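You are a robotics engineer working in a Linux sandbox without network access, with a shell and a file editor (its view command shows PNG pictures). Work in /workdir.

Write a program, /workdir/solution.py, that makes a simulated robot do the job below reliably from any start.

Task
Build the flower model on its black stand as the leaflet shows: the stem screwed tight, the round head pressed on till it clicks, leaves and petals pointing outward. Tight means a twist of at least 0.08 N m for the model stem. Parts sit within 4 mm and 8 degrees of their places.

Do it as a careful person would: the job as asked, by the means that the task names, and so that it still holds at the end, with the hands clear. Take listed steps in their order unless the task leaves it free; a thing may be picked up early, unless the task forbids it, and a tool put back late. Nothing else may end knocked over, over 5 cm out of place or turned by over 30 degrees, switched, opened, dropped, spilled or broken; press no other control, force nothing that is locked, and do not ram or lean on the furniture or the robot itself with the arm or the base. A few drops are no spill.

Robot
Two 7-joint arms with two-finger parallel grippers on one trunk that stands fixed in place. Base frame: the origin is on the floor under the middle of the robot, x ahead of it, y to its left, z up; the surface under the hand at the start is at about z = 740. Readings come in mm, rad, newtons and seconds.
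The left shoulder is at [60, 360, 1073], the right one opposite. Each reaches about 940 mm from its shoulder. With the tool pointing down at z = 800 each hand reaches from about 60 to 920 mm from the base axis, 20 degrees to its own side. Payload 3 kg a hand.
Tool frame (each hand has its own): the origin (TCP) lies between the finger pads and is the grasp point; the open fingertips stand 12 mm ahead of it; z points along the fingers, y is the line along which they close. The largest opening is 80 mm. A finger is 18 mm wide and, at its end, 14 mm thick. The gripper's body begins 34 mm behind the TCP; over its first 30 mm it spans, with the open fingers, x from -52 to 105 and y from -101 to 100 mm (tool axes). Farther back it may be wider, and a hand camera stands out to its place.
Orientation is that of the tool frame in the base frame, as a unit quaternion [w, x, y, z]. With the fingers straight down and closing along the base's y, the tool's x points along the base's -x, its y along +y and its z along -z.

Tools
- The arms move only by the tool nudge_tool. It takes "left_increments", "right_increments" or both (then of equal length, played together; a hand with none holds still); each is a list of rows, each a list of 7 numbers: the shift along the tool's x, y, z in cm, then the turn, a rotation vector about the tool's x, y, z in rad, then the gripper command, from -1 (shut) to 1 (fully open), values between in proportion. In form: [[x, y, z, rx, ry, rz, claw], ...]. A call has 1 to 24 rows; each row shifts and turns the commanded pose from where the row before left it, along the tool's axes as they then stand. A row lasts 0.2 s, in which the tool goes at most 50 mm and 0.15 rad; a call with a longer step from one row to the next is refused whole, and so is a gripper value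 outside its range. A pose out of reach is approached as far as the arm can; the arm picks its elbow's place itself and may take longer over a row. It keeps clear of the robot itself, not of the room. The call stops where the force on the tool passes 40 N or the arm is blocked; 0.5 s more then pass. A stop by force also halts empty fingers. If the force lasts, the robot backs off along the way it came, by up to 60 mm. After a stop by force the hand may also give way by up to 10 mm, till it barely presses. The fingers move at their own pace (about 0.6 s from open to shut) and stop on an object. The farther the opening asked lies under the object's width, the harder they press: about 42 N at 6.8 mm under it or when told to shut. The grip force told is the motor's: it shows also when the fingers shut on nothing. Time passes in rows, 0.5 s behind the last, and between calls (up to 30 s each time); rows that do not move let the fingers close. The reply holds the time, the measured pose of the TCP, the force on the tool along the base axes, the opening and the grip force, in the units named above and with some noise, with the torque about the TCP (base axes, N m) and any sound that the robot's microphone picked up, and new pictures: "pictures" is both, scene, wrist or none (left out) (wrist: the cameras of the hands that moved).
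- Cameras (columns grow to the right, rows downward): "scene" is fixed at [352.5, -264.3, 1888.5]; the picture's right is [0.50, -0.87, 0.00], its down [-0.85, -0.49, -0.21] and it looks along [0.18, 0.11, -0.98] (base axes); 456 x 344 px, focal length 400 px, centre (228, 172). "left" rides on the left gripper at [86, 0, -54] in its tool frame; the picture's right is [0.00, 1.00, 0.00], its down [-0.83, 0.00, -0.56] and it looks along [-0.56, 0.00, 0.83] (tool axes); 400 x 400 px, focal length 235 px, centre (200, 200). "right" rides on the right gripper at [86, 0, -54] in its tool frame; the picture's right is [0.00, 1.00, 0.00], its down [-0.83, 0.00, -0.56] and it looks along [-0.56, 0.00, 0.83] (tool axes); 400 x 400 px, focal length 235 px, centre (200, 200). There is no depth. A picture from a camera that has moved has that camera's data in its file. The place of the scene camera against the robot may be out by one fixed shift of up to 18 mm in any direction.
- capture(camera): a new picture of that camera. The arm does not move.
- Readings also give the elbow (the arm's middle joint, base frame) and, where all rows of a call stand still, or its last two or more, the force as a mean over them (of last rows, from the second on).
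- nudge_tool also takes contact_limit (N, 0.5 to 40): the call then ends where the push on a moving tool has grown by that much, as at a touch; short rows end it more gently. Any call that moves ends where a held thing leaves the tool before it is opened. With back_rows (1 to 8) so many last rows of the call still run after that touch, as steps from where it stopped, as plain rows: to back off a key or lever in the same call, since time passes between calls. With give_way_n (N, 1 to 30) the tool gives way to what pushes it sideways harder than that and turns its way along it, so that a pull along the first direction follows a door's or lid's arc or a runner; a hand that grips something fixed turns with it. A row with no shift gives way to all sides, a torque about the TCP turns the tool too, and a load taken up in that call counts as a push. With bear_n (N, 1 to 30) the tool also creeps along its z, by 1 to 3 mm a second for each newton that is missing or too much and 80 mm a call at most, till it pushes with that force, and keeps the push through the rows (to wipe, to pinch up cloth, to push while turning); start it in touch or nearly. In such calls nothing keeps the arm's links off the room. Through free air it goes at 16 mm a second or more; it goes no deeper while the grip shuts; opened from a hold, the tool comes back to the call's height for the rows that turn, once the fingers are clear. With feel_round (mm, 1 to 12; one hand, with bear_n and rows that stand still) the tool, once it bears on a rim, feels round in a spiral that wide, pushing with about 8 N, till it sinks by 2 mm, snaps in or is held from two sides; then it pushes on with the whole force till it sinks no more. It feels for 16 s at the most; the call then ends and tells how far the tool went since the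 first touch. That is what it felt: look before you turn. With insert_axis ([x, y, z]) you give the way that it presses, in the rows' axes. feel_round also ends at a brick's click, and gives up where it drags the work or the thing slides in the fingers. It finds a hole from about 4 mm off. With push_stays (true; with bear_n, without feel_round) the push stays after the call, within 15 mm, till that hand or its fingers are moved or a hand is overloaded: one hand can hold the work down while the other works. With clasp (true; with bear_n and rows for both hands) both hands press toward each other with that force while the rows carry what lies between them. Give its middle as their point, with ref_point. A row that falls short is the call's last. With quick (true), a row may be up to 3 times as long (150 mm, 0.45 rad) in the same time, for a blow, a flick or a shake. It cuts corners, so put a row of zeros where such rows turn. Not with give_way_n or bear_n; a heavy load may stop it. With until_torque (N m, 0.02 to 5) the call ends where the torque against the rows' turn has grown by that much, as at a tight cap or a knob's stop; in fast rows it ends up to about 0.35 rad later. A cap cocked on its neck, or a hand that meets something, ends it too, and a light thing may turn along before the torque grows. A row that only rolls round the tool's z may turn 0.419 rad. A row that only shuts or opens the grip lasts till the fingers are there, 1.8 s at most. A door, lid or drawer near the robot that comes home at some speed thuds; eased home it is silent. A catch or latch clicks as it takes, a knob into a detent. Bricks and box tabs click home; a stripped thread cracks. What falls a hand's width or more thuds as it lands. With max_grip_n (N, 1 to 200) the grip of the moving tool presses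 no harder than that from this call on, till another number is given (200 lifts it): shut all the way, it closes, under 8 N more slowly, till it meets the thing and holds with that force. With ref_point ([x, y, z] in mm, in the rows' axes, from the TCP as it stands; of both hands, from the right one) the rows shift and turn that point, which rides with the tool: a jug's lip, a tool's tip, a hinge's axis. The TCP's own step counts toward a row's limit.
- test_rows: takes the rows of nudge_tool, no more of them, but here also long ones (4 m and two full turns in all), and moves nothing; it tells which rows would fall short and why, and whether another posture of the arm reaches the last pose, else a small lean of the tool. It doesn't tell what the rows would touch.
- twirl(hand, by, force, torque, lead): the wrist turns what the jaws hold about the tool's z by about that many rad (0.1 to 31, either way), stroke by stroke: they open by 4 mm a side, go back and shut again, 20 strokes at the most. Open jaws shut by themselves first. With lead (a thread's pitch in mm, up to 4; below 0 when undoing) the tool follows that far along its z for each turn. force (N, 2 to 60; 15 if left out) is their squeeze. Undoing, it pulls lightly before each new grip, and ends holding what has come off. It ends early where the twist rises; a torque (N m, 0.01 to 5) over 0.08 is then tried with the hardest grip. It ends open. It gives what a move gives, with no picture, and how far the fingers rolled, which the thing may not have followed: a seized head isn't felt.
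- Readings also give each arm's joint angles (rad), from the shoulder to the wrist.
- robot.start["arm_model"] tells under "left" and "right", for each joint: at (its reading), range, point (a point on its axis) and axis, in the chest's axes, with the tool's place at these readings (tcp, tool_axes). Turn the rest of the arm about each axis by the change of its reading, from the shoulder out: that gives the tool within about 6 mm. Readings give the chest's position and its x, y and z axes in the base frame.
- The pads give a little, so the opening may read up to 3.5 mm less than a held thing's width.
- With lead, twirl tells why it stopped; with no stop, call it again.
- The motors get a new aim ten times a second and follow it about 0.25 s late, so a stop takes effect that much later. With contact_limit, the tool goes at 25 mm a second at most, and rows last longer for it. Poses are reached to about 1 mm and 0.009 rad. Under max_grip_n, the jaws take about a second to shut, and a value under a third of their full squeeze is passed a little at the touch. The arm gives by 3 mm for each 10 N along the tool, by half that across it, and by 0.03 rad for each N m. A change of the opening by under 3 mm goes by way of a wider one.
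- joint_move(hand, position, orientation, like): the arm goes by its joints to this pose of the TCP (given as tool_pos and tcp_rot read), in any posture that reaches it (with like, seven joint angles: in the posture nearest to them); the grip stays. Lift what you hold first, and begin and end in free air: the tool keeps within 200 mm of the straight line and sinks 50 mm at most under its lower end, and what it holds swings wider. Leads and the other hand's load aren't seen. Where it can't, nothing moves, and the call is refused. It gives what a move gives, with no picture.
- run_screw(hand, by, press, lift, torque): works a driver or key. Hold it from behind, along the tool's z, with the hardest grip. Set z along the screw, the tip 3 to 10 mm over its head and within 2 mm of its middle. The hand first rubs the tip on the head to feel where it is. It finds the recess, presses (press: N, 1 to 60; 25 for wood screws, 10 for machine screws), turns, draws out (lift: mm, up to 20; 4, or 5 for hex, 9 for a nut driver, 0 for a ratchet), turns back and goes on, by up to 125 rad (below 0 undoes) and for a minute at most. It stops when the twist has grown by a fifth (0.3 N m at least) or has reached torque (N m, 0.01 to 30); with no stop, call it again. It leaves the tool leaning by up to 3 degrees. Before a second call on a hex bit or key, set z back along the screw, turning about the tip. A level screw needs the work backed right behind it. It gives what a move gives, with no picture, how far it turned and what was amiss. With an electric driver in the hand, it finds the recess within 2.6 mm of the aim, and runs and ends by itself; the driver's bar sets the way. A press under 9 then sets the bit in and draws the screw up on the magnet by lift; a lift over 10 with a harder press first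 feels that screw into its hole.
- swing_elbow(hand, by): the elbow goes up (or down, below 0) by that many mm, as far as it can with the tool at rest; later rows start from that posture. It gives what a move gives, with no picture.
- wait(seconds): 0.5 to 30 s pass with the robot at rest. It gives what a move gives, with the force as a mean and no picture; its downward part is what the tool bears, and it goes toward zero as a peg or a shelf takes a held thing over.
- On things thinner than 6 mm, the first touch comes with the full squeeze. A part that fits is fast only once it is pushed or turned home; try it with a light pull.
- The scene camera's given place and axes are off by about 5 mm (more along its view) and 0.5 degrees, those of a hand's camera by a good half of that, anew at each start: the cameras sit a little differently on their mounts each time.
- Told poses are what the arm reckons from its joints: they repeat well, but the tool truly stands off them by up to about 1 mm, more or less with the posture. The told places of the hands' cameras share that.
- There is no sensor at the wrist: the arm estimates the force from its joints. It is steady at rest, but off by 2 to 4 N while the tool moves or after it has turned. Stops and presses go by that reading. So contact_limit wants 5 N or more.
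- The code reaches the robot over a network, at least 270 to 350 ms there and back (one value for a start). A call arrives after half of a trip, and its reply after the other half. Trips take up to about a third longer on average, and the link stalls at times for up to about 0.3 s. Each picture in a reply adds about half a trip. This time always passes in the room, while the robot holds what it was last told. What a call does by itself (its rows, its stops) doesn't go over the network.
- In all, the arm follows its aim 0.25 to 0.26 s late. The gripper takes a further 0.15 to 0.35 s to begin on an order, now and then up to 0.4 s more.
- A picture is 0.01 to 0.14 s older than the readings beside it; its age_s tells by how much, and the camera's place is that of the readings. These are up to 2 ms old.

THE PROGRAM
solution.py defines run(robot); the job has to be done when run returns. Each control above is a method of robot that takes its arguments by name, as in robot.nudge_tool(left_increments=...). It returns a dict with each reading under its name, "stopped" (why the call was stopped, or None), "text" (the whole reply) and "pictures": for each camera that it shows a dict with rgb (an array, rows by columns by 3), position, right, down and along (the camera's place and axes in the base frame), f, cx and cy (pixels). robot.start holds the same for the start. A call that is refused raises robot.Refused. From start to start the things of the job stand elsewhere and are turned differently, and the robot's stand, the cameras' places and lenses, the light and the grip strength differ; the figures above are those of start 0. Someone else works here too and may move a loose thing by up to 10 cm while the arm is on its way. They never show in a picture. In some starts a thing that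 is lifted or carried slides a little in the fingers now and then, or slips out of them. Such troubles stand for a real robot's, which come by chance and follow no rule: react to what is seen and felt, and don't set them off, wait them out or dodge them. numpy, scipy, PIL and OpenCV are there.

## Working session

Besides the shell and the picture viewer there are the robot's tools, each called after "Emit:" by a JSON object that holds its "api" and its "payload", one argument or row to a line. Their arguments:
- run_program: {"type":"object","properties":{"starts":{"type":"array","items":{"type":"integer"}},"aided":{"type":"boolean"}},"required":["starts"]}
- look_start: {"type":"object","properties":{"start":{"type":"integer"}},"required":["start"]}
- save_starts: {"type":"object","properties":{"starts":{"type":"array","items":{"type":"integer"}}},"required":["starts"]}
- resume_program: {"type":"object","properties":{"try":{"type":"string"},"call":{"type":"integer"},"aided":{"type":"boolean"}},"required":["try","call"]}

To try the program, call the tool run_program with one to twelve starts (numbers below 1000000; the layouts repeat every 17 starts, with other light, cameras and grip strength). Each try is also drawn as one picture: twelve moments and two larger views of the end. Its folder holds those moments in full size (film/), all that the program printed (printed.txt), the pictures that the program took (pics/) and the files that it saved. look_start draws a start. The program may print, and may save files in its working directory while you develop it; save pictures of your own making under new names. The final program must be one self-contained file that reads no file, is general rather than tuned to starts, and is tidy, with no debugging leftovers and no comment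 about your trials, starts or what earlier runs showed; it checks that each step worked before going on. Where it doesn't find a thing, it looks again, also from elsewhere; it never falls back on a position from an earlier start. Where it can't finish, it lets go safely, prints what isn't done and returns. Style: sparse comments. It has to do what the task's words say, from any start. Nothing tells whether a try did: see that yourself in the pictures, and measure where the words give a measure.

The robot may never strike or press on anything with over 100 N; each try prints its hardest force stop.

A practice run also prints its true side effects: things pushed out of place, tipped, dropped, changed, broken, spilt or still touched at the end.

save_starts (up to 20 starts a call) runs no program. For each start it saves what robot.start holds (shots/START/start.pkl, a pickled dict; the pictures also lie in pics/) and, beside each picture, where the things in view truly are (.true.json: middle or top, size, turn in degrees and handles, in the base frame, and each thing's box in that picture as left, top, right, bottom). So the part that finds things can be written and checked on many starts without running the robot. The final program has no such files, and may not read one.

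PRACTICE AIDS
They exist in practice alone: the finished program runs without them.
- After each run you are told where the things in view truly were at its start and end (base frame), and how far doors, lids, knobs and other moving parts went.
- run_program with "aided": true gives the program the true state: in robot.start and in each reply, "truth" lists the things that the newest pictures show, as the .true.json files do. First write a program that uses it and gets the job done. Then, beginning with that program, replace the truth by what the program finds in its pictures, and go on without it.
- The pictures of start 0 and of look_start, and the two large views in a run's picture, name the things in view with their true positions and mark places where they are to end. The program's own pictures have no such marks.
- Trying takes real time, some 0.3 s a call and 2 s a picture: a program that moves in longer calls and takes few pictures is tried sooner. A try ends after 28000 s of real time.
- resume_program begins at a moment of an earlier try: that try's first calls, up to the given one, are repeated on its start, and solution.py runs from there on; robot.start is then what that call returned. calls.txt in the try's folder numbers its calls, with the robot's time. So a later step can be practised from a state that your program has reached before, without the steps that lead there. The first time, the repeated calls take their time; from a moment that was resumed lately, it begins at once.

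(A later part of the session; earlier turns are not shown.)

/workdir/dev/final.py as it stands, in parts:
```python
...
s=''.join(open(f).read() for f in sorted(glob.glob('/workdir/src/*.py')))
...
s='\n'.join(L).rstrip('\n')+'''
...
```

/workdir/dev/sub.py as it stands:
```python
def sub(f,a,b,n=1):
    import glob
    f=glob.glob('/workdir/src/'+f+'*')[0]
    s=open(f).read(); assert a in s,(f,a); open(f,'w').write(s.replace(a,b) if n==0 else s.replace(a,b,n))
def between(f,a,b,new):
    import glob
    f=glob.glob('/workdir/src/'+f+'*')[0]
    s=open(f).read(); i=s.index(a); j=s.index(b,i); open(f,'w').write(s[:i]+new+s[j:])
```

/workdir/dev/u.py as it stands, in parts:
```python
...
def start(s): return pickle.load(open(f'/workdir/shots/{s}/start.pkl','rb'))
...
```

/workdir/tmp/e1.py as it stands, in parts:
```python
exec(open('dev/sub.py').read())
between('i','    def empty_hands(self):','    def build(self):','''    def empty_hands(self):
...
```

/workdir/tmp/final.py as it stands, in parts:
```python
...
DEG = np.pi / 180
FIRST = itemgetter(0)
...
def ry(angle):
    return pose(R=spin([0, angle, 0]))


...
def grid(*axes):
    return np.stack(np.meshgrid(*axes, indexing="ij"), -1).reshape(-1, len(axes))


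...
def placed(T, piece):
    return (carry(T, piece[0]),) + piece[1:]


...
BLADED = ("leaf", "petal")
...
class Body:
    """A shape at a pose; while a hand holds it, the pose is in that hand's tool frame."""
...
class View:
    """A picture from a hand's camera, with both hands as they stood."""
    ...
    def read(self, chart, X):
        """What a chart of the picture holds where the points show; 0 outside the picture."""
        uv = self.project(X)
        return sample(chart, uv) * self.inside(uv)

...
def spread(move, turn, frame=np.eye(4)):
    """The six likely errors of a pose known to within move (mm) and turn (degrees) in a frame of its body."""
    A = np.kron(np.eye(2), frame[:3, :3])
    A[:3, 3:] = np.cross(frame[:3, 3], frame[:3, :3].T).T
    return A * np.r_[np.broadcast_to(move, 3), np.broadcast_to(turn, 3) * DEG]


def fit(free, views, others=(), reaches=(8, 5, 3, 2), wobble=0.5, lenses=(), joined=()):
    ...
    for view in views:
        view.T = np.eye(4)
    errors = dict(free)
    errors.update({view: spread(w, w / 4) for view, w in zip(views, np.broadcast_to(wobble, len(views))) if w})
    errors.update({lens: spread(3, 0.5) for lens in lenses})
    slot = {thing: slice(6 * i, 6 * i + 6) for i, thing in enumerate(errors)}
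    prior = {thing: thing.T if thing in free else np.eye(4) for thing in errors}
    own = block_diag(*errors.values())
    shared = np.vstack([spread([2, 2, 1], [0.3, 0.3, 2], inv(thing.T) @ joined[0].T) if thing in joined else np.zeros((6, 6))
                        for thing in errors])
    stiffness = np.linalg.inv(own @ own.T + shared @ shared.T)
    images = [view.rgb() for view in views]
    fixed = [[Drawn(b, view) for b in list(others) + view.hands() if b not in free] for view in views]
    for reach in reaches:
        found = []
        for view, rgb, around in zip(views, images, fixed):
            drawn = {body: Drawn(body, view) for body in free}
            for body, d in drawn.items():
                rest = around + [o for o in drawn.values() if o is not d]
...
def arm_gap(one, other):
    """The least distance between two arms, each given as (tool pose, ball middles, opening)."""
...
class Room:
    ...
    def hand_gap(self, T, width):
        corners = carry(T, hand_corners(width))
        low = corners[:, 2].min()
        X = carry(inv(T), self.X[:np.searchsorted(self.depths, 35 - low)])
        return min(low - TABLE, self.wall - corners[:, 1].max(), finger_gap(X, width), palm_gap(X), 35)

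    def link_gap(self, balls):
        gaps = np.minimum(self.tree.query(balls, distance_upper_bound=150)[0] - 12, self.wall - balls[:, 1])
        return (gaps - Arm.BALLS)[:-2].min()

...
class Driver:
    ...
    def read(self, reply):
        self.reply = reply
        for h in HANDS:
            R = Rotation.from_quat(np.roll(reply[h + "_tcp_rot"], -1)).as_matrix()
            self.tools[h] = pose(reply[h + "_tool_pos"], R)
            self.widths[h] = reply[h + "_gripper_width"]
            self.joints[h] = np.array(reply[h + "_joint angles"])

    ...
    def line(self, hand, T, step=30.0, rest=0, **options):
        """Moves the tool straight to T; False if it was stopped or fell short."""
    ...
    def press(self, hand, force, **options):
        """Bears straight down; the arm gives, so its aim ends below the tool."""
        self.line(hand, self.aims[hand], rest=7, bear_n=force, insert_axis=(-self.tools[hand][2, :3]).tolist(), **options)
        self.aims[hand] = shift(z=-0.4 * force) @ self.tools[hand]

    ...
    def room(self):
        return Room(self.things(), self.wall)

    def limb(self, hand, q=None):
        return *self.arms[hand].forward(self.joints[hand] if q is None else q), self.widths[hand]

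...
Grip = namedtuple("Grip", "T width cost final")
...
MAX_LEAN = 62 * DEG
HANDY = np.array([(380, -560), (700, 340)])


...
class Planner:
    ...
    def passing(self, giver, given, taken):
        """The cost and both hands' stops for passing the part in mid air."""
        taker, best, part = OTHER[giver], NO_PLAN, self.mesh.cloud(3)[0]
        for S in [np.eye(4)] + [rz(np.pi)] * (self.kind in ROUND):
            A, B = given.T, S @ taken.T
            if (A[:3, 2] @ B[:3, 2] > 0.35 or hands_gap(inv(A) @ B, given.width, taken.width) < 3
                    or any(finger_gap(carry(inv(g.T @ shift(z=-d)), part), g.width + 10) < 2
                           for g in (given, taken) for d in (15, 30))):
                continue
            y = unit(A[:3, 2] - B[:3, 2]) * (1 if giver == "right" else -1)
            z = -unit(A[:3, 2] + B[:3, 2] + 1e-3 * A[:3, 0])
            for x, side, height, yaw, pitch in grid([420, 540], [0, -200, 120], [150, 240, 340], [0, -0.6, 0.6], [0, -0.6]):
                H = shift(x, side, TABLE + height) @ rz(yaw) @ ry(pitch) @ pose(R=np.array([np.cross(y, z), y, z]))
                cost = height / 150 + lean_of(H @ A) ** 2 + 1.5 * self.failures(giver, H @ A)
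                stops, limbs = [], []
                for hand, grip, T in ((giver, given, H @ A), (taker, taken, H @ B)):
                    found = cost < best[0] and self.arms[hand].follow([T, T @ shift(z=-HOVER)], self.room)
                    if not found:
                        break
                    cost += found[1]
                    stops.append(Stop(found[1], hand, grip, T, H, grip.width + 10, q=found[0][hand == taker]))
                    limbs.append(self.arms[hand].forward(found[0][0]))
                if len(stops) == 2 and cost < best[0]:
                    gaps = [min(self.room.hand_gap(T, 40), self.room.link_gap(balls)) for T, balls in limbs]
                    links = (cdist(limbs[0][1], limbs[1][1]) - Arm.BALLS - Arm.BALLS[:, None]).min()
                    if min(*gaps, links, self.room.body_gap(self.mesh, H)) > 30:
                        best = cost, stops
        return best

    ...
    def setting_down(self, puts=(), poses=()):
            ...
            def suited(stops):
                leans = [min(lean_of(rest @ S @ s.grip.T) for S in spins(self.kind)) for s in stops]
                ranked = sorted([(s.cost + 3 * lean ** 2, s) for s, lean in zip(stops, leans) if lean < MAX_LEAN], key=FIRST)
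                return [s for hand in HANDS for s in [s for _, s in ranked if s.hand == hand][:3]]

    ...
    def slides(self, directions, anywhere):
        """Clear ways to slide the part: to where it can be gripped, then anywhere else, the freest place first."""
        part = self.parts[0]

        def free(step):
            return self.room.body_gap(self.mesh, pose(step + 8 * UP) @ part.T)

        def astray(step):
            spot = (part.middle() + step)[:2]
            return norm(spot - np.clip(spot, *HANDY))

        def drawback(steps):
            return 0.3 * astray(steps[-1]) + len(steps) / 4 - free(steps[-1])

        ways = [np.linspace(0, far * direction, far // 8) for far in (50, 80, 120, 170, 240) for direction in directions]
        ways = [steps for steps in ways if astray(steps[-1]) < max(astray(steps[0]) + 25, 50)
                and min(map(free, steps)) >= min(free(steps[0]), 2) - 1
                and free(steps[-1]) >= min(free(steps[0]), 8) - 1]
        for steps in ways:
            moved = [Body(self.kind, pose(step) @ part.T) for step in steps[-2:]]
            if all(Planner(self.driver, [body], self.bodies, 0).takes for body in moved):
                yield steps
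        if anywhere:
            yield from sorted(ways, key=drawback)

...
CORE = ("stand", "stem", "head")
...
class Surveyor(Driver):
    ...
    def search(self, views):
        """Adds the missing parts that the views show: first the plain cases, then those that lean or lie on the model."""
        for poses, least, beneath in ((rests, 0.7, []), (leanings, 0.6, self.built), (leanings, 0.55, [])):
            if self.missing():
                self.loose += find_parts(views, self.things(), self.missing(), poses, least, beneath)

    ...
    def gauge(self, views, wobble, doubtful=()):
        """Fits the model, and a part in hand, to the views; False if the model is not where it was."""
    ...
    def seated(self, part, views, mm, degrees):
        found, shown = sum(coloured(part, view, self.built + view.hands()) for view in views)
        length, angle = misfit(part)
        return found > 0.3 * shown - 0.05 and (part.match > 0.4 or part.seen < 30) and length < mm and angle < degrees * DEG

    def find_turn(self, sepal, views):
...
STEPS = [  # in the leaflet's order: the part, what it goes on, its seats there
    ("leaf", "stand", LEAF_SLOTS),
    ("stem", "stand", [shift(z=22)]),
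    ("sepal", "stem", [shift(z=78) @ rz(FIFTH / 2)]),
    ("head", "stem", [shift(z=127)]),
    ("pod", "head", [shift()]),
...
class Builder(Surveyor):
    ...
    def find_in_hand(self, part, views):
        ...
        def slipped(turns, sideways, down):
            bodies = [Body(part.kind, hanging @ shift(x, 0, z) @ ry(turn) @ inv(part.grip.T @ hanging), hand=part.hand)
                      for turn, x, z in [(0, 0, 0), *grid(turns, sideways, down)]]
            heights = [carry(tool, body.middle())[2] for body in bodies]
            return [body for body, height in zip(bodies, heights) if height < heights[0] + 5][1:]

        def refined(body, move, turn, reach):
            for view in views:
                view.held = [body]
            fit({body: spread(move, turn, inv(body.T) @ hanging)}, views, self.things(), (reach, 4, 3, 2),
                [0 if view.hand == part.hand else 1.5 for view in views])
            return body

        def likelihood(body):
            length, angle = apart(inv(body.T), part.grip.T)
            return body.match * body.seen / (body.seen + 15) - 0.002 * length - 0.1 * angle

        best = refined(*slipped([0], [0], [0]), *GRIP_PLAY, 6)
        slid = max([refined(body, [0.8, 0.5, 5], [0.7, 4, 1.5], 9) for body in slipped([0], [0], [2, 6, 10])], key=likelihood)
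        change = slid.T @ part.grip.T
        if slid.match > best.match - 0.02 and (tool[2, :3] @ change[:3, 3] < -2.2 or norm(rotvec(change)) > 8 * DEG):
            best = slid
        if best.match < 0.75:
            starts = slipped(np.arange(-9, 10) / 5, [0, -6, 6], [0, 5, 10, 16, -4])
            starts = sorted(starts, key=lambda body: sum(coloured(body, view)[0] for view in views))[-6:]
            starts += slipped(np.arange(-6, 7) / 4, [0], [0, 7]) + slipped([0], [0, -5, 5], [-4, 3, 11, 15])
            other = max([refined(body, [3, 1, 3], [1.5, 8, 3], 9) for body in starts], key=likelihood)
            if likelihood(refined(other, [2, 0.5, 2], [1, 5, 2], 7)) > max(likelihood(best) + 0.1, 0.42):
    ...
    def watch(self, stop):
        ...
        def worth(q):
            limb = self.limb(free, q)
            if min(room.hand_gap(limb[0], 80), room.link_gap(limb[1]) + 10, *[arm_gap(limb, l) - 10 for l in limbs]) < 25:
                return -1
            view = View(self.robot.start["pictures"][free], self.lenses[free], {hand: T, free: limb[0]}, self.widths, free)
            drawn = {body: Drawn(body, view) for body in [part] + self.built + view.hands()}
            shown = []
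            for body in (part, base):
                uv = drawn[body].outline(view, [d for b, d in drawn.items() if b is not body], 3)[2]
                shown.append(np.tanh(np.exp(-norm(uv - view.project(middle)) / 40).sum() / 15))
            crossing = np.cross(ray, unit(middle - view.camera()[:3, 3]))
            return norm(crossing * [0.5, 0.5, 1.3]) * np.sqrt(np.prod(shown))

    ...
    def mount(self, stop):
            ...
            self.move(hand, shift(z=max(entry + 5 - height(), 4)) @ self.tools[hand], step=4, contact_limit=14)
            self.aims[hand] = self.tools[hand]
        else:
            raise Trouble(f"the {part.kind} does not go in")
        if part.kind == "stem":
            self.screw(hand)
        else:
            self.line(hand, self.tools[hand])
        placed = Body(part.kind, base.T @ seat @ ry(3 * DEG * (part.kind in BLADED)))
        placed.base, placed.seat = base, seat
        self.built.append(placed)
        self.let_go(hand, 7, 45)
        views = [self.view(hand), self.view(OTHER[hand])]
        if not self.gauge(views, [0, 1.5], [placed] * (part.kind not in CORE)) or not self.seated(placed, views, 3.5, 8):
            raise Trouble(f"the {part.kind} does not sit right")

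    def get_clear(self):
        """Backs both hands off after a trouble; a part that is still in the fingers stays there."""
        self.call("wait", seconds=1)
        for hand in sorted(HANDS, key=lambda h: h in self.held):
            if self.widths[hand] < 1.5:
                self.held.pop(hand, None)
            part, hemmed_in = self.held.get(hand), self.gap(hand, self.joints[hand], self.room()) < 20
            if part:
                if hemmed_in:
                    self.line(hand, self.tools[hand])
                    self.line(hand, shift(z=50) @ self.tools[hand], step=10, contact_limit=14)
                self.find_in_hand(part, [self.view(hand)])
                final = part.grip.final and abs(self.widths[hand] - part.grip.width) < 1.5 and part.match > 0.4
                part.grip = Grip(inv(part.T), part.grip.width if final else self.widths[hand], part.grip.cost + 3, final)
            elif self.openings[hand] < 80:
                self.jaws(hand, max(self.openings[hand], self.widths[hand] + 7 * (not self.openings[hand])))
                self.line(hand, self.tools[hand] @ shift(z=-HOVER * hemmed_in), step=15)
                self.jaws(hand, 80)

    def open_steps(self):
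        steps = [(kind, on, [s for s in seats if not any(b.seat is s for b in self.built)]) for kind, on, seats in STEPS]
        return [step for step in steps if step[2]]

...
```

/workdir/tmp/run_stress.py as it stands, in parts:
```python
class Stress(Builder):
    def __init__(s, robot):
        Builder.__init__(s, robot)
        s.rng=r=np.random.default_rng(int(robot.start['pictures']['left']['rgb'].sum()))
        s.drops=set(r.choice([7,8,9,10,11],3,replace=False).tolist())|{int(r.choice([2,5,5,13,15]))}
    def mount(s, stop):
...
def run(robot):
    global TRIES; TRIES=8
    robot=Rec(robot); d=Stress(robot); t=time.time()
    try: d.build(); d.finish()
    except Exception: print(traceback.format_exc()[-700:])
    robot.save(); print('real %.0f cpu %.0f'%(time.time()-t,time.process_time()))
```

```bash
cd /workdir && cat > tmp/e2.py <<'EOF'
exec(open('dev/sub.py').read())
sub('c','''    shared = np.vstack([spread([2, 2, 1], [0.3, 0.3, 2], inv(thing.T) @ joined[0].T) if thing in joined else np.zeros((6, 6))
                        for thing in errors])
''','''    shared = np.vstack([spread([2, 2, 1], [0.3, 0.3, 2], inv(thing.T) @ joined[0].T) if thing in joined
                        else np.zeros((6, 6)) for thing in errors])
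''')
sub('c','np.linalg.inv(own','inv(own')
sub('f','''        self.line(hand, self.aims[hand], rest=7, bear_n=force, insert_axis=(-self.tools[hand][2, :3]).tolist(), **options)
''','''        down = (-self.tools[hand][2, :3]).tolist()
        self.line(hand, self.aims[hand], rest=7, bear_n=force, insert_axis=down, **options)
''')
sub('g','''            for x, side, height, yaw, pitch in grid([420, 540], [0, -200, 120], [150, 240, 340], [0, -0.6, 0.6], [0, -0.6]):
''','''            for x, side, height, yaw, pitch in MEETINGS:
''')
sub('g','''HANDY = np.array([(380, -560), (700, 340)])
''','''HANDY = np.array([(380, -560), (700, 340)])  # the ranges of x and y in easy reach
MEETINGS = grid([420, 540], [0, -200, 120], [150, 240, 340], [0, -0.6, 0.6], [0, -0.6])
''')
sub('g','''                ranked = sorted([(s.cost + 3 * lean ** 2, s) for s, lean in zip(stops, leans) if lean < MAX_LEAN], key=FIRST)
''','''                ranked = [(s.cost + 3 * lean ** 2, s) for s, lean in zip(stops, leans) if lean < MAX_LEAN]
                ranked.sort(key=FIRST)
''')
sub('g','''        ways = [np.linspace(0, far * direction, far // 8) for far in (50, 80, 120, 170, 240) for direction in directions]
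''','''        ways = [np.linspace(0, far * way, far // 8) for far in (50, 80, 120, 170, 240) for way in directions]
''')
sub('h','''"""Adds the missing parts that the views show: first the plain cases, then those that lean or lie on the model."""''',
'''"""Adds the missing parts that the views show, last those that lean or lie on the model."""''')
sub('h','''        return found > 0.3 * shown - 0.05 and (part.match > 0.4 or part.seen < 30) and length < mm and angle < degrees * DEG
''','''        there = found > 0.3 * shown - 0.05 and (part.match > 0.4 or part.seen < 30)
        return there and length < mm and angle < degrees * DEG
''')
sub('i','''        slid = max([refined(body, [0.8, 0.5, 5], [0.7, 4, 1.5], 9) for body in slipped([0], [0], [2, 6, 10])], key=likelihood)
''','''        lower = slipped([0], [0], [2, 6, 10])
        slid = max([refined(body, [0.8, 0.5, 5], [0.7, 4, 1.5], 9) for body in lower], key=likelihood)
''')
sub('i','''            if min(room.hand_gap(limb[0], 80), room.link_gap(limb[1]) + 10, *[arm_gap(limb, l) - 10 for l in limbs]) < 25:
                return -1
            view = View(self.robot.start["pictures"][free], self.lenses[free], {hand: T, free: limb[0]}, self.widths, free)
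''','''            between = min(arm_gap(limb, working) for working in limbs)
            if room.hand_gap(limb[0], 80) < 25 or room.link_gap(limb[1]) < 15 or between < 35:
                return -1
            tools = {hand: T, free: limb[0]}
            view = View(self.robot.start["pictures"][free], self.lenses[free], tools, self.widths, free)
''')
sub('i','''        placed = Body(part.kind, base.T @ seat @ ry(3 * DEG * (part.kind in BLADED)))
        placed.base, placed.seat = base, seat
        self.built.append(placed)
''','''        fitted = Body(part.kind, base.T @ seat @ ry(3 * DEG * (part.kind in BLADED)))
        fitted.base, fitted.seat = base, seat
        self.built.append(fitted)
''')
sub('i','''        if not self.gauge(views, [0, 1.5], [placed] * (part.kind not in CORE)) or not self.seated(placed, views, 3.5, 8):
''','''        doubtful = [fitted] * (part.kind not in CORE)
        if not self.gauge(views, [0, 1.5], doubtful) or not self.seated(fitted, views, 3.5, 8):
''')
sub('i','''                part.grip = Grip(inv(part.T), part.grip.width if final else self.widths[hand], part.grip.cost + 3, final)
''','''                width = part.grip.width if final else self.widths[hand]
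                part.grip = Grip(inv(part.T), width, part.grip.cost + 3, final)
''')
sub('i','''        steps = [(kind, on, [s for s in seats if not any(b.seat is s for b in self.built)]) for kind, on, seats in STEPS]
''','''        filled = {id(body.seat) for body in self.built}
        steps = [(kind, on, [seat for seat in seats if id(seat) not in filled]) for kind, on, seats in STEPS]
''')
EOF
python tmp/e2.py && sed -i 's/d.build(); d.finish()/d.finish(d.build())/' tmp/run_stress.py && python dev/final.py tmp/final.py && cat dev/lib.py && cat dev/sim.py && cat dev/t.sh && cat dev/surv.py; df -h /workdir | tail -1; ls runs | tr '\n' ' '
```

```text
2092 lines 102633 chars
import sys; sys.path.insert(0,'/workdir/dev')
from u import *
for f in sorted('src/'+x for x in os.listdir('/workdir/src') if x.endswith('.py')):
    exec(compile(open('/workdir/'+f).read(),f,'exec'))
def tools_of(r):
    return {h:pose(r[h+'_tool_pos'],Rotation.from_quat(np.roll(r[h+'_tcp_rot'],-1)).as_matrix()) for h in HANDS},{h:r[h+'_gripper_width'] for h in HANDS}
def overlay(view,bodies,others=(),size=400,centre=None,rad=None,reach=2,gam=.65,plainonly=False):
    b=bodies[0]; c=carry(b.at(view.tools),b.mesh.middle) if centre is None else centre
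    Xc=carry(inv(view.camera()),c); uv=view.pixels(Xc); k=size/2/((rad or b.mesh.radius*1.05)*view.f/Xc[2])
    M=np.array([[-k,0,size/2+k*uv[0]],[0,-k,size/2+k*uv[1]]])
    im=cv2.warpAffine((255*(view.raw/255.)**gam).astype(np.uint8),M,(size,size),flags=cv2.INTER_CUBIC)
    if plainonly: return im
    D={x:Drawn(x,view) for x in list(bodies)+[o for o in others if o not in bodies]+view.hands()}
    for x in bodies:
        e,t,p,n,col=D[x].outline(view,[d for y,d in D.items() if y is not x],2.0)
        if not len(e): continue
        off,pl=find_edges(view.rgb(),p,n,col,reach)
        for q,o,w in zip(p@M[:,:2].T+M[:,2],off,pl):
            cv2.circle(im,tuple((q*16).astype(int).tolist()),16,(0,0,255) if w<.3 else (0,255,255) if abs(o)<.5 else (255,255,0) if abs(o)<1 else (255,0,0),-1,cv2.LINE_AA,4)
    return im
def balance0(raws):
    X=np.log(np.vstack([r[10:260:4,::4].reshape(-1,3) for r in raws])+1.0)
    c=X[:,[0,2]]-X[:,1:2]
    ok=(norm(c)<0.35)&(X[:,1]>np.percentile(X[:,1],35))
    return np.float32(130/np.exp(np.median(X[ok],0)))
def logviews(run):
    L=pickle.load(open(f'/workdir/runs/{run}/log.pkl','rb')); lens={h:Lens() for h in HANDS+('scene',)}; V=[]
    for i,(n,k,r) in enumerate(L):
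        if isinstance(r,str): continue
        if 'left_tool_pos' in r: tw=tools_of(r)
        for c,p in (r.get('pictures') or {}).items():
            if c in HANDS: v=View(p,lens[c],*tw,c); v.i=i; V.append(v)
    for h in HANDS: lens[h].gain=balance0([v.raw for v in V if v.hand==h][:6])
    return L,V,lens
NAMES={'model stand':'stand','model leaf':'leaf','sepal ring':'sepal','seed pod':'pod','model petal':'petal','model stamen':'stamen','model stigma':'stigma','model stem':'stem','flower head':'head'}
def desc(b): return '%s(%.0f,%.0f,%.0f y%.0f t%.0f m%.2f/%d)'%(b.kind,*b.middle(),yaw_of(b.T)/DEG,tilt_of(b.T)/DEG,b.match,len(b.tally))
def drawall(v,B,k=1.0):
    im=cv2.resize(np.clip(v.rgb()*1.3,0,255).astype(np.uint8),None,fx=k,fy=k,interpolation=cv2.INTER_CUBIC)
    H=[Drawn(b,v) for b in v.hands()]
    for b in B:
        for q in Drawn(b,v).outline(v,H,3)[2]: cv2.circle(im,tuple((((q+.5)*k-.5)*16).astype(int).tolist()),10,(0,255,255),-1,cv2.LINE_AA,4)
    return im[::-1,::-1]
def errs(B,truth):
    o=[]
    for t in truth:
        k=NAMES.get(t['name']); c=[b for b in B if b.kind==k]
        if c: b=min(c,key=lambda b:norm(b.middle()-t['centre'])); o.append('%s %.0f %.0f %.0f'%(k,*(b.middle()-t['centre'])))
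    return ' | '.join(o)
exec(open('/workdir/dev/rec.py').read())
class NoRobot:
    class Refused(Exception): pass
    def __init__(s,start): s.start=start; s.log=[0]; s.states=[]
def offline(run,text='calibrated',cls=None,n=None):
    L=pickle.load(open(f'/workdir/runs/{run}/log.pkl','rb')); S=pickle.load(open(f'/workdir/runs/{run}/states.pkl','rb'))
    m,_,st=[s for s in S if s[0]<=n][-1] if n else [s for s in S if s[1].startswith(text)][0]
    d=(cls or Surveyor)(NoRobot(L[0][2])); restore(d,st); d.V={}; d.L=L
    for i,(nm,k,r) in enumerate(L):
        if isinstance(r,str): continue
        if 'left_tool_pos' in r:
            tw=tools_of(r)
            if i<=m: d.read(r)
        for c,p in (r.get('pictures') or {}).items():
            if c in HANDS: d.V[i if i else -HANDS.index(c)]=View(p,d.lenses[c],*tw,c)
    return d
# kinematic dry run: routes are computed, nothing is seen
import sys
exec(open('/workdir/dev/lib.py').read())
class Sim(Builder):
    nsw=0; rt=0
    def put(s,h,q): s.joints[h]=q; s.tools[h]=s.aims[h]=s.arms[h].forward(q)[0]
    def swing(s,h,q,splits=2): s.nsw+=1; s.put(h,q)
    def line(s,h,T,**k):
        f=s.arms[h].follow([T],Room([],s.wall),s.joints[h])
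        if f: s.put(h,f[0][0])
        else: s.out.append('unreach')
        s.aims[h]=T; s.widths[h]=s.held[h].grip.width if h in s.held else s.openings[h]; s.reply['stopped']=None; return True
    def route(s,h,g):
        t=time.time(); w=Builder.route(s,h,g); s.rt+=time.time()-t; return w
    def view(s,h): return None
    def check_grip(s,p): s.widths[p.hand]=p.grip.width
    def locate(s,stop,v): return stop.T
    def find_in_hand(s,p,v): p.match=1
    def measure(s,h): pass
    def push_home(s,h,f): return True
    def tighten(s,h): return True
    def gauge(s,*a): return True
    def seated(s,*a): return True
    def resurvey(s): pass
    def inspect(s): pass
    def call(s,*a,**k): return True
def fit(free,*a,**k):
    for b in free: b.match=1
def note(d,*a):
    if a[0]=='TROUBLE': d.out.append('!%s [%s]'%(a[1],d.last))
    if a[0]=='PLAN':
        d.last='%s %s %s'%(a[1],','.join('%s%.1f/%d'%(h[0],c,l) for h,c,l in a[2]),a[3])
        if len(a[2])!=2 or a[3]: d.out.append(d.last.split()[0]+(' LAY' if a[3] else ' DRAG' if len(a[2])==1 else ' PASS'))
_print=print; print=lambda *a,**k:None; TRIES=5
def sim(d,name):
    d.out=[]; d.last=''; t=time.time(); d.reply=dict(d.reply); d.build()
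    _print(name,'OK' if not d.open_steps() else 'FAIL','%.0fs routes %.0fs swings %d'%(time.time()-t,d.rt,d.nsw),' | '.join(d.out)[:400],flush=True)
if __name__=='__main__':
    for r in sys.argv[1:]: sim(offline(r,cls=Sim),r)
#!/bin/bash
# t.sh run [lines before] [max troubles]
/workdir/dev/n.sh $1 | grep -m ${3:-3} -B ${2:-4} TROUBLE
# surv.py pattern: redo the first survey of logged runs and compare with the layout's truth
exec(open('/workdir/dev/lib.py').read())
from multiprocessing import Pool
def truth(s):
    T={}
    for f in glob.glob(f'/workdir/shots/{s%17}/pics/*.true.json'):
        t=json.load(open(f)); t=t if isinstance(t,list) else t['things']
        for x in t: T[x['name'],tuple(x['centre'])]=x
    return list(T.values())
def one(run):
    d=offline(run,cls=Builder,text='first'); n=[s[0] for s in pickle.load(open(f'/workdir/runs/{run}/states.pkl','rb')) if s[1].startswith('first')][0]
    views=[d.V[i] for i in d.V if 1<=i<=n]; self=d; t=time.time()
    for l in d.lenses.values(): l.T=np.eye(4)
    d.loose=[]; d.view=lambda h:views[HANDS.index(h)]; d.sweep=lambda:views[2:]; d.circle=lambda *a:[]
    d.survey(); bad=[]; B=d.built+d.loose
    for x in truth(int(run.split('start')[1])):
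        k=next((v for n,v in NAMES.items() if x['name'].startswith(n)),None)
        if k:
            b=min([b for b in B if b.kind==k],key=lambda b:norm(b.middle()-x['centre']),default=None)
            if not b or norm(b.middle()-x['centre'])>(13 if k=='sepal' else 7) or abs(tilt_of(b.T)/DEG-x['tilt'])>8 or k=='stand' and abs(wrap(yaw_of(b.T)-x['yaw']*DEG))>.05: bad.append((k,x['centre'],x['yaw'],x['tilt'],b and desc(b)))
    w=min(d.loose,key=lambda b:b.match)
    return '%s %.0fs n%d fix%d worst %s %.2f %s'%(run,time.time()-t,len(d.loose),len(d.fixtures),w.kind,w.match,bad)
R=sorted(os.path.basename(os.path.dirname(r)) for a in sys.argv[1:] for r in glob.glob(f'/workdir/runs/{a}*/states.pkl'))
for l in Pool(2).imap(one,R): print(l)
/dev/vda        252G  7.9G   74G  10% /
002_start1 003_start0 004_start14 005_start0 005_start14 005_start15 005_start3 006_start19 007_start20 007_start32 008_start32 009_start34 009_start35 009_start36 009_start38 009_start41 010_start51 010_start52 010_start53 010_start56 010_start57 010_start59 010_start64 011_start53 012_start70 012_start71 012_start72 012_start74 012_start77 012_start78 012_start79 012_start80 012_start81 012_start82 012_start83 012_start84 013_start101 013_start85 013_start86 013_start90 013_start91 013_start92 013_start93 013_start95 013_start98 013_start99 014_start104 014_start105 014_start106 014_start107 014_start110 014_start111 014_start113 014_start114 014_start116 014_start117 015_start119 015_start120 015_start121 015_start122 015_start123 015_start124 015_start125 015_start126 015_start127 015_start128 015_start129 015_start130 016_start125 017_start125 018_start125 019_start125 020_start125 021_start125 
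```

```bash
cd /workdir && export OMP_NUM_THREADS=1 OPENBLAS_NUM_THREADS=1 && (timeout 570 python dev/sim.py 014_start104 014_start105 014_start106 014_start107 014_start110 > tmp/s1.txt 2>&1 & timeout 570 python dev/sim.py 014_start111 014_start113 014_start114 014_start116 014_start117 > tmp/s2.txt 2>&1; wait); cat tmp/s1.txt tmp/s2.txt
```

```text
014_start104 OK 58s routes 7s swings 100 petal LAY | petal LAY
014_start105 OK 78s routes 7s swings 100 
014_start106 OK 75s routes 16s swings 90 
014_start107 OK 77s routes 11s swings 108 stem PASS
014_start110 OK 89s routes 7s swings 91 
014_start111 OK 104s routes 6s swings 89 
014_start113 OK 79s routes 6s swings 98 petal LAY | stem LAY
014_start114 OK 110s routes 11s swings 111 petal LAY | stigma PASS
014_start116 OK 108s routes 8s swings 112 petal LAY | petal LAY | stigma PASS
014_start117 OK 94s routes 8s swings 93 
```

```bash
cd /workdir && export OMP_NUM_THREADS=1 OPENBLAS_NUM_THREADS=1 && timeout 570 python dev/surv.py 014 2>&1 | cut -c1-250
```

```text
014_start104 13s n17 fix3 worst stamen 0.80 []
014_start105 13s n17 fix3 worst stamen 0.83 []
014_start106 12s n17 fix3 worst stamen 0.79 []
014_start107 12s n17 fix3 worst stamen 0.82 []
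014_start110 11s n17 fix3 worst stamen 0.86 []
014_start111 13s n17 fix3 worst stamen 0.83 []
014_start113 13s n17 fix3 worst stamen 0.85 []
014_start114 13s n17 fix3 worst stamen 0.86 []
014_start116 13s n17 fix3 worst stamen 0.84 []
014_start117 13s n17 fix3 worst stamen 0.84 []
```

```bash
cd /workdir && python dev/final.py && cp solution.py old/final1.py && rm -rf old/src6 && cp -r src old/src6
```

```text
2092 lines 102633 chars
```

Emit:
{"api": "run_program", "payload": {
  "starts": [136,137,138,139,140,141,142,143,144]
}}

```text
start 136: the program ran to its end; ended at 1648 s after 862 calls; force stops 0; side effects: none; picture: runs/022_start136/film.png
truly, at the start (base frame, mm): model stand middle [609.0, -90.0, 757.0], turned -90.0 degrees; model leaf middle [736.0, 378.0, 743.0], turned -97.0 degrees; model leaf middle [566.0, 341.0, 751.0], turned -77.0 degrees; sepal ring middle [717.0, -401.0, 766.0], turned 0.0 degrees; seed pod middle [612.0, -492.0, 778.0], turned -27.0 degrees; model petal middle [387.0, 90.0, 744.0], turned 80.0 degrees; model petal middle [774.0, -15.0, 744.0], turned -91.0 degrees; model petal middle [452.0, -41.0, 744.0], turned -129.0 degrees; model petal middle [515.0, 95.0, 753.0], turned 53.0 degrees; model petal middle [771.0, 66.0, 744.0], turned 177.0 degrees; model stamen middle [591.0, -245.0, 787.0], turned -100.0 degrees; model stamen middle [583.0, -288.0, 787.0], turned -100.0 degrees; model stamen middle [575.0, -332.0, 787.0], turned -101.0 degrees; model stamen middle [567.0, -375.0, 787.0], turned -101.0 degrees; model stamen middle [559.0, -418.0, 787.0], turned -101.0 degrees; model stigma middle [685.0, -567.0, 748.0], turned -61.0 degrees
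truly, at the end (base frame, mm): model stand middle [610.0, -90.0, 757.0], turned -90.0 degrees; model leaf middle [609.0, -183.0, 777.0], turned -90.0 degrees; model leaf middle [610.0, 3.0, 777.0], turned 90.0 degrees; sepal ring middle [605.0, -89.0, 850.0], turned -19.0 degrees; seed pod middle [610.0, -90.0, 909.0], turned 64.0 degrees; model petal middle [567.0, -29.0, 911.0], turned 125.0 degrees; model petal middle [655.0, -30.0, 911.0], turned 53.0 degrees; model petal middle [680.0, -114.0, 911.0], turned -19.0 degrees; model petal middle [608.0, -165.0, 911.0], turned -91.0 degrees; model petal middle [538.0, -112.0, 911.0], turned -163.0 degrees; model stamen middle [632.0, -83.0, 919.0], turned -98.0 degrees; model stamen middle [587.0, -82.0, 919.0], turned -116.0 degrees; model stamen middle [623.0, -110.0, 919.0], turned -79.0 degrees; model stamen middle [596.0, -109.0, 919.0], turned -4.0 degrees; model stamen middle [610.0, -66.0, 919.0], turned 5.0 degrees; model stigma middle [610.0, -90.0, 951.0], turned -137.0 degrees
Trouble: the left arm was stopped: stopped (left hand): the held thing left the tool; the commanded pose is now the measured one
Trouble: the left arm was stopped: stopped (left hand): the held thing left the tool; the commanded pose is now the measured one
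Trouble: the petal has shifted in the fingers
The flower model is built.

start 137: the program ran to its end; ended at 2164 s after 1117 calls; force stops 0; side effects: none; picture: runs/022_start137/film.png
truly, at the start (base frame, mm): model stand middle [577.0, -83.0, 757.0], turned -68.0 degrees; model leaf middle [803.0, 341.0, 743.0], turned -110.0 degrees; model leaf middle [750.0, 215.0, 771.0], turned 0.0 degrees; sepal ring middle [764.0, -289.0, 765.0], turned 28.0 degrees; seed pod middle [708.0, -180.0, 760.0], turned 118.0 degrees; model petal middle [476.0, 395.0, 744.0], turned 19.0 degrees; model petal middle [623.0, 245.0, 780.0], turned 0.0 degrees; model petal middle [733.0, 27.0, 744.0], turned -103.0 degrees; model petal middle [477.0, 130.0, 744.0], turned 26.0 degrees; model petal middle [825.0, -12.0, 744.0], turned 101.0 degrees; model stamen middle [587.0, -277.0, 787.0], turned -83.0 degrees; model stamen middle [592.0, -320.0, 787.0], turned -83.0 degrees; model stamen middle [598.0, -364.0, 787.0], turned -83.0 degrees; model stamen middle [604.0, -408.0, 787.0], turned -83.0 degrees; model stamen middle [609.0, -451.0, 787.0], turned -83.0 degrees; model stigma middle [486.0, -327.0, 748.0], turned 38.0 degrees
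truly, at the end (base frame, mm): model stand middle [577.0, -83.0, 757.0], turned -68.0 degrees; model leaf middle [611.0, -169.0, 777.0], turned -68.0 degrees; model leaf middle [543.0, 3.0, 777.0], turned 112.0 degrees; sepal ring middle [576.0, -87.0, 850.0], turned 75.0 degrees; seed pod middle [578.0, -83.0, 909.0], turned -151.0 degrees; model petal middle [520.0, -131.0, 911.0], turned -140.0 degrees; model petal middle [605.0, -152.0, 911.0], turned -68.0 degrees; model petal middle [652.0, -78.0, 911.0], turned 4.0 degrees; model petal middle [514.0, -43.0, 911.0], turned 148.0 degrees; model petal middle [596.0, -11.0, 911.0], turned 76.0 degrees; model stamen middle [569.0, -61.0, 919.0], turned 7.0 degrees; model stamen middle [572.0, -106.0, 919.0], turned -130.0 degrees; model stamen middle [595.0, -68.0, 919.0], turned -82.0 degrees; model stamen middle [597.0, -96.0, 919.0], turned -20.0 degrees; model stamen middle [554.0, -84.0, 919.0], turned -22.0 degrees; model stigma middle [578.0, -83.0, 951.0], turned -113.0 degrees
Trouble: the left arm was stopped: stopped (left hand): the held thing left the tool; the commanded pose is now the measured one
The flower model is built.

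start 138: the program ran to its end; ended at 1222 s after 656 calls; force stops 0; side effects: none; picture: runs/022_start138/film.png
truly, at the start (base frame, mm): model stand middle [782.0, -17.0, 757.0], turned 0.0 degrees; model leaf middle [846.0, 369.0, 743.0], turned 69.0 degrees; model leaf middle [838.0, 116.0, 743.0], turned 94.0 degrees; sepal ring middle [853.0, -360.0, 766.0], turned 148.0 degrees; seed pod middle [531.0, -193.0, 760.0], turned 154.0 degrees; model petal middle [574.0, 269.0, 753.0], turned -27.0 degrees; model petal middle [505.0, -40.0, 744.0], turned -22.0 degrees; model petal middle [574.0, 406.0, 744.0], turned 73.0 degrees; model petal middle [646.0, 128.0, 753.0], turned -5.0 degrees; model petal middle [738.0, -138.0, 744.0], turned 0.0 degrees; model stamen middle [693.0, -302.0, 787.0], turned -95.0 degrees; model stamen middle [689.0, -346.0, 787.0], turned -95.0 degrees; model stamen middle [685.0, -390.0, 787.0], turned -95.0 degrees; model stamen middle [681.0, -434.0, 787.0], turned -95.0 degrees; model stamen middle [677.0, -478.0, 787.0], turned -95.0 degrees; model stigma middle [445.0, -228.0, 748.0], turned 42.0 degrees
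truly, at the end (base frame, mm): model stand middle [746.0, -29.0, 757.0], turned -1.0 degrees; model leaf middle [838.0, -32.0, 777.0], turned -1.0 degrees; model leaf middle [653.0, -27.0, 777.0], turned 179.0 degrees; sepal ring middle [750.0, -32.0, 850.0], turned 143.0 degrees; seed pod middle [746.0, -29.0, 909.0], turned 170.0 degrees; model petal middle [687.0, 17.0, 911.0], turned 143.0 degrees; model petal middle [771.0, 41.0, 911.0], turned 71.0 degrees; model petal middle [684.0, -72.0, 911.0], turned -145.0 degrees; model petal middle [821.0, -31.0, 911.0], turned -1.0 degrees; model petal middle [767.0, -101.0, 911.0], turned -73.0 degrees; model stamen middle [738.0, -51.0, 919.0], turned -95.0 degrees; model stamen middle [723.0, -28.0, 919.0], turned -30.0 degrees; model stamen middle [766.0, -16.0, 919.0], turned -42.0 degrees; model stamen middle [739.0, -6.0, 919.0], turned -85.0 degrees; model stamen middle [765.0, -43.0, 919.0], turned -51.0 degrees; model stigma middle [746.0, -29.0, 951.0], turned -155.0 degrees
The flower model is built.

start 139: the program ran to its end; ended at 1177 s after 615 calls; force stops 0; side effects: none; picture: runs/022_start139/film.png
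truly, at the start (base frame, mm): model stand middle [608.0, -135.0, 757.0], turned -97.0 degrees; model leaf middle [740.0, 335.0, 743.0], turned -178.0 degrees; model leaf middle [680.0, 71.0, 743.0], turned -84.0 degrees; sepal ring middle [751.0, -347.0, 750.0], turned 137.0 degrees; seed pod middle [662.0, -560.0, 760.0], turned -133.0 degrees; model petal middle [622.0, 395.0, 744.0], turned -126.0 degrees; model petal middle [817.0, 166.0, 744.0], turned -163.0 degrees; model petal middle [463.0, 164.0, 753.0], turned 5.0 degrees; model petal middle [436.0, -126.0, 744.0], turned 46.0 degrees; model petal middle [440.0, 19.0, 744.0], turned -176.0 degrees; model stamen middle [530.0, -280.0, 787.0], turned -90.0 degrees; model stamen middle [530.0, -324.0, 787.0], turned -90.0 degrees; model stamen middle [530.0, -368.0, 787.0], turned -90.0 degrees; model stamen middle [530.0, -412.0, 787.0], turned -90.0 degrees; model stamen middle [530.0, -456.0, 787.0], turned -90.0 degrees; model stigma middle [457.0, -245.0, 748.0], turned 14.0 degrees
truly, at the end (base frame, mm): model stand middle [608.0, -135.0, 757.0], turned -97.0 degrees; model leaf middle [596.0, -226.0, 777.0], turned -97.0 degrees; model leaf middle [619.0, -43.0, 777.0], turned 83.0 degrees; sepal ring middle [610.0, -139.0, 850.0], turned 116.0 degrees; seed pod middle [608.0, -135.0, 909.0], turned -114.0 degrees; model petal middle [534.0, -146.0, 911.0], turned -171.0 degrees; model petal middle [674.0, -169.0, 911.0], turned -27.0 degrees; model petal middle [574.0, -68.0, 911.0], turned 117.0 degrees; model petal middle [661.0, -82.0, 911.0], turned 45.0 degrees; model petal middle [595.0, -208.0, 911.0], turned -99.0 degrees; model stamen middle [631.0, -131.0, 919.0], turned -179.0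 degrees; model stamen middle [587.0, -124.0, 919.0], turned -81.0 degrees; model stamen middle [591.0, -151.0, 919.0], turned 28.0 degrees; model stamen middle [618.0, -156.0, 919.0], turned -50.0 degrees; model stamen middle [612.0, -112.0, 919.0], turned -7.0 degrees; model stigma middle [608.0, -135.0, 951.0], turned -154.0 degrees
The flower model is built.

start 140: the program ran to its end; ended at 1218 s after 655 calls; force stops 0; side effects: none; picture: runs/022_start140/film.png
truly, at the start (base frame, mm): model stand middle [695.0, -12.0, 757.0], turned -174.0 degrees; model leaf middle [819.0, 327.0, 743.0], turned -26.0 degrees; model leaf middle [440.0, -57.0, 743.0], turned 159.0 degrees; sepal ring middle [716.0, -297.0, 766.0], turned 40.0 degrees; seed pod middle [824.0, -263.0, 760.0], turned 177.0 degrees; model petal middle [571.0, 333.0, 753.0], turned -92.0 degrees; model petal middle [623.0, 245.0, 780.0], turned 0.0 degrees; model petal middle [411.0, 67.0, 744.0], turned 107.0 degrees; model petal middle [795.0, 139.0, 744.0], turned -54.0 degrees; model petal middle [801.0, -149.0, 744.0], turned -91.0 degrees; model stamen middle [577.0, -281.0, 787.0], turned -92.0 degrees; model stamen middle [575.0, -325.0, 787.0], turned -92.0 degrees; model stamen middle [574.0, -369.0, 787.0], turned -92.0 degrees; model stamen middle [573.0, -413.0, 787.0], turned -92.0 degrees; model stamen middle [572.0, -457.0, 787.0], turned -92.0 degrees; model stigma middle [458.0, -325.0, 748.0], turned -98.0 degrees
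truly, at the end (base frame, mm): model stand middle [695.0, -12.0, 757.0], turned -174.0 degrees; model leaf middle [603.0, -22.0, 777.0], turned -174.0 degrees; model leaf middle [787.0, -2.0, 777.0], turned 6.0 degrees; sepal ring middle [691.0, -15.0, 850.0], turned 42.0 degrees; seed pod middle [695.0, -11.0, 909.0], turned -160.0 degrees; model petal middle [679.0, -85.0, 911.0], turned -102.0 degrees; model petal middle [620.0, -20.0, 911.0], turned -174.0 degrees; model petal middle [664.0, 57.0, 911.0], turned 114.0 degrees; model petal middle [750.0, 38.0, 911.0], turned 42.0 degrees; model petal middle [759.0, -49.0, 911.0], turned -30.0 degrees; model stamen middle [700.0, 11.0, 919.0], turned -20.0 degrees; model stamen middle [705.0, -33.0, 919.0], turned -26.0 degrees; model stamen middle [718.0, -9.0, 919.0], turned -89.0 degrees; model stamen middle [678.0, -27.0, 919.0], turned 37.0 degrees; model stamen middle [674.0, 0.0, 919.0], turned -86.0 degrees; model stigma middle [695.0, -11.0, 951.0], turned -2.0 degrees
Trouble: the pod is not where it was
The flower model is built.

start 141: the program ran to its end; ended at 1233 s after 639 calls; force stops 0; side effects: none; picture: runs/022_start141/film.png
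truly, at the start (base frame, mm): model stand middle [638.0, -133.0, 757.0], turned 94.0 degrees; model leaf middle [780.0, 329.0, 743.0], turned -31.0 degrees; model leaf middle [772.0, -64.0, 743.0], turned -99.0 degrees; sepal ring middle [700.0, -408.0, 766.0], turned 87.0 degrees; seed pod middle [640.0, -534.0, 760.0], turned -109.0 degrees; model petal middle [687.0, 84.0, 744.0], turned -151.0 degrees; model petal middle [382.0, 149.0, 744.0], turned -74.0 degrees; model petal middle [789.0, 197.0, 744.0], turned 89.0 degrees; model petal middle [440.0, -98.0, 744.0], turned 106.0 degrees; model stamen middle [607.0, -268.0, 787.0], turned -95.0 degrees; model stamen middle [603.0, -312.0, 787.0], turned -95.0 degrees; model stamen middle [600.0, -356.0, 787.0], turned -95.0 degrees; model stamen middle [596.0, -400.0, 787.0], turned -95.0 degrees; model stamen middle [593.0, -443.0, 787.0], turned -95.0 degrees; model stigma middle [387.0, -479.0, 748.0], turned 96.0 degrees; model stem middle [828.0, -517.0, 750.0], turned 94.0 degrees
truly, at the end (base frame, mm): model stand middle [638.0, -133.0, 757.0], turned 94.0 degrees; model leaf middle [646.0, -225.0, 777.0], turned -86.0 degrees; model leaf middle [631.0, -41.0, 777.0], turned 94.0 degrees; sepal ring middle [643.0, -135.0, 850.0], turned 167.0 degrees; seed pod middle [638.0, -133.0, 909.0], turned -134.0 degrees; model petal middle [599.0, -197.0, 911.0], turned -121.0 degrees; model petal middle [707.0, -105.0, 911.0], turned 23.0 degrees; model petal middle [632.0, -59.0, 911.0], turned 95.0 degrees; model petal middle [565.0, -116.0, 911.0], turned 167.0 degrees; model petal middle [687.0, -190.0, 911.0], turned -49.0 degrees; model stamen middle [661.0, -139.0, 919.0], turned -141.0 degrees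; model stamen middle [650.0, -114.0, 919.0], turned -77.0 degrees; model stamen middle [640.0, -157.0, 919.0], turned -66.0 degrees; model stamen middle [617.0, -142.0, 919.0], turned -1.0 degrees; model stamen middle [623.0, -116.0, 919.0], turned -95.0 degrees; model stigma middle [638.0, -133.0, 951.0], turned -3.0 degrees
The flower model is built.

start 142: the program ran to its end; ended at 1296 s after 673 calls; force stops 0; side effects: none; picture: runs/022_start142/film.png
truly, at the start (base frame, mm): model stand middle [783.0, -168.0, 757.0], turned 2.0 degrees; model leaf middle [465.0, 137.0, 743.0], turned -93.0 degrees; model leaf middle [859.0, 163.0, 743.0], turned 89.0 degrees; sepal ring middle [829.0, -322.0, 756.0], turned 170.0 degrees; seed pod middle [723.0, -548.0, 778.0], turned 171.0 degrees; model petal middle [857.0, 316.0, 744.0], turned -83.0 degrees; model petal middle [790.0, 1.0, 744.0], turned -85.0 degrees; model petal middle [606.0, -121.0, 744.0], turned -75.0 degrees; model petal middle [539.0, 325.0, 744.0], turned -117.0 degrees; model petal middle [485.0, -24.0, 744.0], turned -133.0 degrees; model stamen middle [632.0, -324.0, 787.0], turned -77.0 degrees; model stamen middle [641.0, -367.0, 787.0], turned -77.0 degrees; model stamen middle [651.0, -410.0, 787.0], turned -77.0 degrees; model stamen middle [660.0, -453.0, 787.0], turned -77.0 degrees; model stamen middle [670.0, -496.0, 787.0], turned -77.0 degrees; model stigma middle [563.0, -208.0, 748.0], turned -92.0 degrees
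truly, at the end (base frame, mm): model stand middle [783.0, -168.0, 757.0], turned 2.0 degrees; model leaf middle [876.0, -165.0, 777.0], turned 2.0 degrees; model leaf middle [691.0, -170.0, 777.0], turned -178.0 degrees; sepal ring middle [787.0, -164.0, 850.0], turned -142.0 degrees; seed pod middle [783.0, -168.0, 909.0], turned -169.0 degrees; model petal middle [721.0, -126.0, 911.0], turned 146.0 degrees; model petal middle [804.0, -96.0, 911.0], turned 74.0 degrees; model petal middle [858.0, -165.0, 911.0], turned 2.0 degrees; model petal middle [809.0, -238.0, 911.0], turned -70.0 degrees; model petal middle [724.0, -214.0, 911.0], turned -142.0 degrees; model stamen middle [803.0, -181.0, 919.0], turned -61.0 degrees; model stamen middle [760.0, -168.0, 919.0], turned 4.0 degrees; model stamen middle [777.0, -190.0, 919.0], turned -94.0 degrees; model stamen middle [775.0, -146.0, 919.0], turned -119.0 degrees; model stamen middle [802.0, -153.0, 919.0], turned -62.0 degrees; model stigma middle [783.0, -167.0, 951.0], turned 47.0 degrees
The flower model is built.

start 143: the program ran to its end; ended at 1419 s after 730 calls; force stops 0; side effects: none; picture: runs/022_start143/film.png
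truly, at the start (base frame, mm): model stand middle [583.0, -72.0, 757.0], turned -101.0 degrees; model leaf middle [738.0, 378.0, 743.0], turned -70.0 degrees; model leaf middle [842.0, 222.0, 743.0], turned 34.0 degrees; sepal ring middle [684.0, -274.0, 762.0], turned 65.0 degrees; seed pod middle [541.0, -237.0, 760.0], turned 178.0 degrees; model petal middle [556.0, 405.0, 753.0], turned -118.0 degrees; model petal middle [578.0, 286.0, 780.0], turned 2.0 degrees; model petal middle [396.0, 47.0, 744.0], turned 154.0 degrees; model petal middle [548.0, 209.0, 753.0], turned -6.0 degrees; model petal middle [734.0, -28.0, 744.0], turned 119.0 degrees; model stamen middle [504.0, -279.0, 787.0], turned -89.0 degrees; model stamen middle [505.0, -323.0, 787.0], turned -89.0 degrees; model stamen middle [506.0, -367.0, 787.0], turned -89.0 degrees; model stamen middle [506.0, -411.0, 787.0], turned -89.0 degrees; model stamen middle [507.0, -455.0, 787.0], turned -89.0 degrees; model stigma middle [634.0, -575.0, 748.0], turned 62.0 degrees
truly, at the end (base frame, mm): model stand middle [583.0, -72.0, 757.0], turned -101.0 degrees; model leaf middle [600.0, 19.0, 777.0], turned 79.0 degrees; model leaf middle [565.0, -162.0, 777.0], turned -101.0 degrees; sepal ring middle [580.0, -75.0, 850.0], turned 43.0 degrees; seed pod middle [583.0, -71.0, 909.0], turned 174.0 degrees; model petal middle [552.0, -4.0, 911.0], turned 115.0 degrees; model petal middle [509.0, -81.0, 911.0], turned -173.0 degrees; model petal middle [638.0, -21.0, 911.0], turned 43.0 degrees; model petal middle [648.0, -108.0, 911.0], turned -29.0 degrees; model petal middle [569.0, -145.0, 911.0], turned -101.0 degrees; model stamen middle [563.0, -60.0, 919.0], turned -81.0 degrees;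 model stamen middle [566.0, -88.0, 919.0], turned 27.0 degrees; model stamen middle [588.0, -49.0, 919.0], turned -25.0 degrees; model stamen middle [593.0, -93.0, 919.0], turned -4.0 degrees; model stamen middle [606.0, -69.0, 919.0], turned -99.0 degrees; model stigma middle [583.0, -71.0, 951.0], turned -124.0 degrees
Trouble: the head is not where it was
Trouble: the left arm was stopped: stopped (left hand): the held thing left the tool; the commanded pose is now the measured one
The flower model is built.

start 144: the program ran to its end; ended at 1140 s after 634 calls; force stops 0; side effects: none; picture: runs/022_start144/film.png
truly, at the start (base frame, mm): model stand middle [593.0, -31.0, 757.0], turned 96.0 degrees; model leaf middle [606.0, 384.0, 751.0], turned -83.0 degrees; model leaf middle [652.0, -172.0, 743.0], turned 3.0 degrees; sepal ring middle [701.0, -460.0, 766.0], turned 175.0 degrees; seed pod middle [730.0, -316.0, 760.0], turned 93.0 degrees; model petal middle [379.0, 168.0, 744.0], turned -159.0 degrees; model petal middle [514.0, 284.0, 753.0], turned 68.0 degrees; model petal middle [427.0, 40.0, 744.0], turned 45.0 degrees; model petal middle [882.0, 258.0, 744.0], turned 132.0 degrees; model petal middle [729.0, 85.0, 744.0], turned -57.0 degrees; model stamen middle [529.0, -280.0, 787.0], turned -90.0 degrees; model stamen middle [529.0, -324.0, 787.0], turned -90.0 degrees; model stamen middle [529.0, -368.0, 787.0], turned -90.0 degrees; model stamen middle [529.0, -412.0, 787.0], turned -90.0 degrees; model stamen middle [529.0, -456.0, 787.0], turned -90.0 degrees; model stigma middle [445.0, -299.0, 748.0], turned 52.0 degrees
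truly, at the end (base frame, mm): model stand middle [593.0, -31.0, 757.0], turned 96.0 degrees; model leaf middle [603.0, -123.0, 777.0], turned -84.0 degrees; model leaf middle [584.0, 61.0, 777.0], turned 96.0 degrees; sepal ring middle [596.0, -27.0, 850.0], turned -121.0 degrees; seed pod middle [594.0, -32.0, 909.0], turned 142.0 degrees; model petal middle [555.0, -96.0, 911.0], turned -120.0 degrees; model petal middle [520.0, -15.0, 911.0], turned 168.0 degrees; model petal middle [662.0, -1.0, 911.0], turned 24.0 degrees; model petal middle [586.0, 43.0, 911.0], turned 96.0 degrees; model petal middle [643.0, -87.0, 911.0], turned -48.0 degrees; model stamen middle [606.0, -11.0, 919.0], turned -72.0 degrees; model stamen middle [616.0, -36.0, 919.0], turned -49.0 degrees; model stamen middle [572.0, -41.0, 919.0], turned -20.0 degrees; model stamen middle [596.0, -54.0, 919.0], turned -57.0 degrees; model stamen middle [578.0, -13.0, 919.0], turned -92.0 degrees; model stigma middle [594.0, -32.0, 951.0], turned -160.0 degrees
The flower model is built.
```

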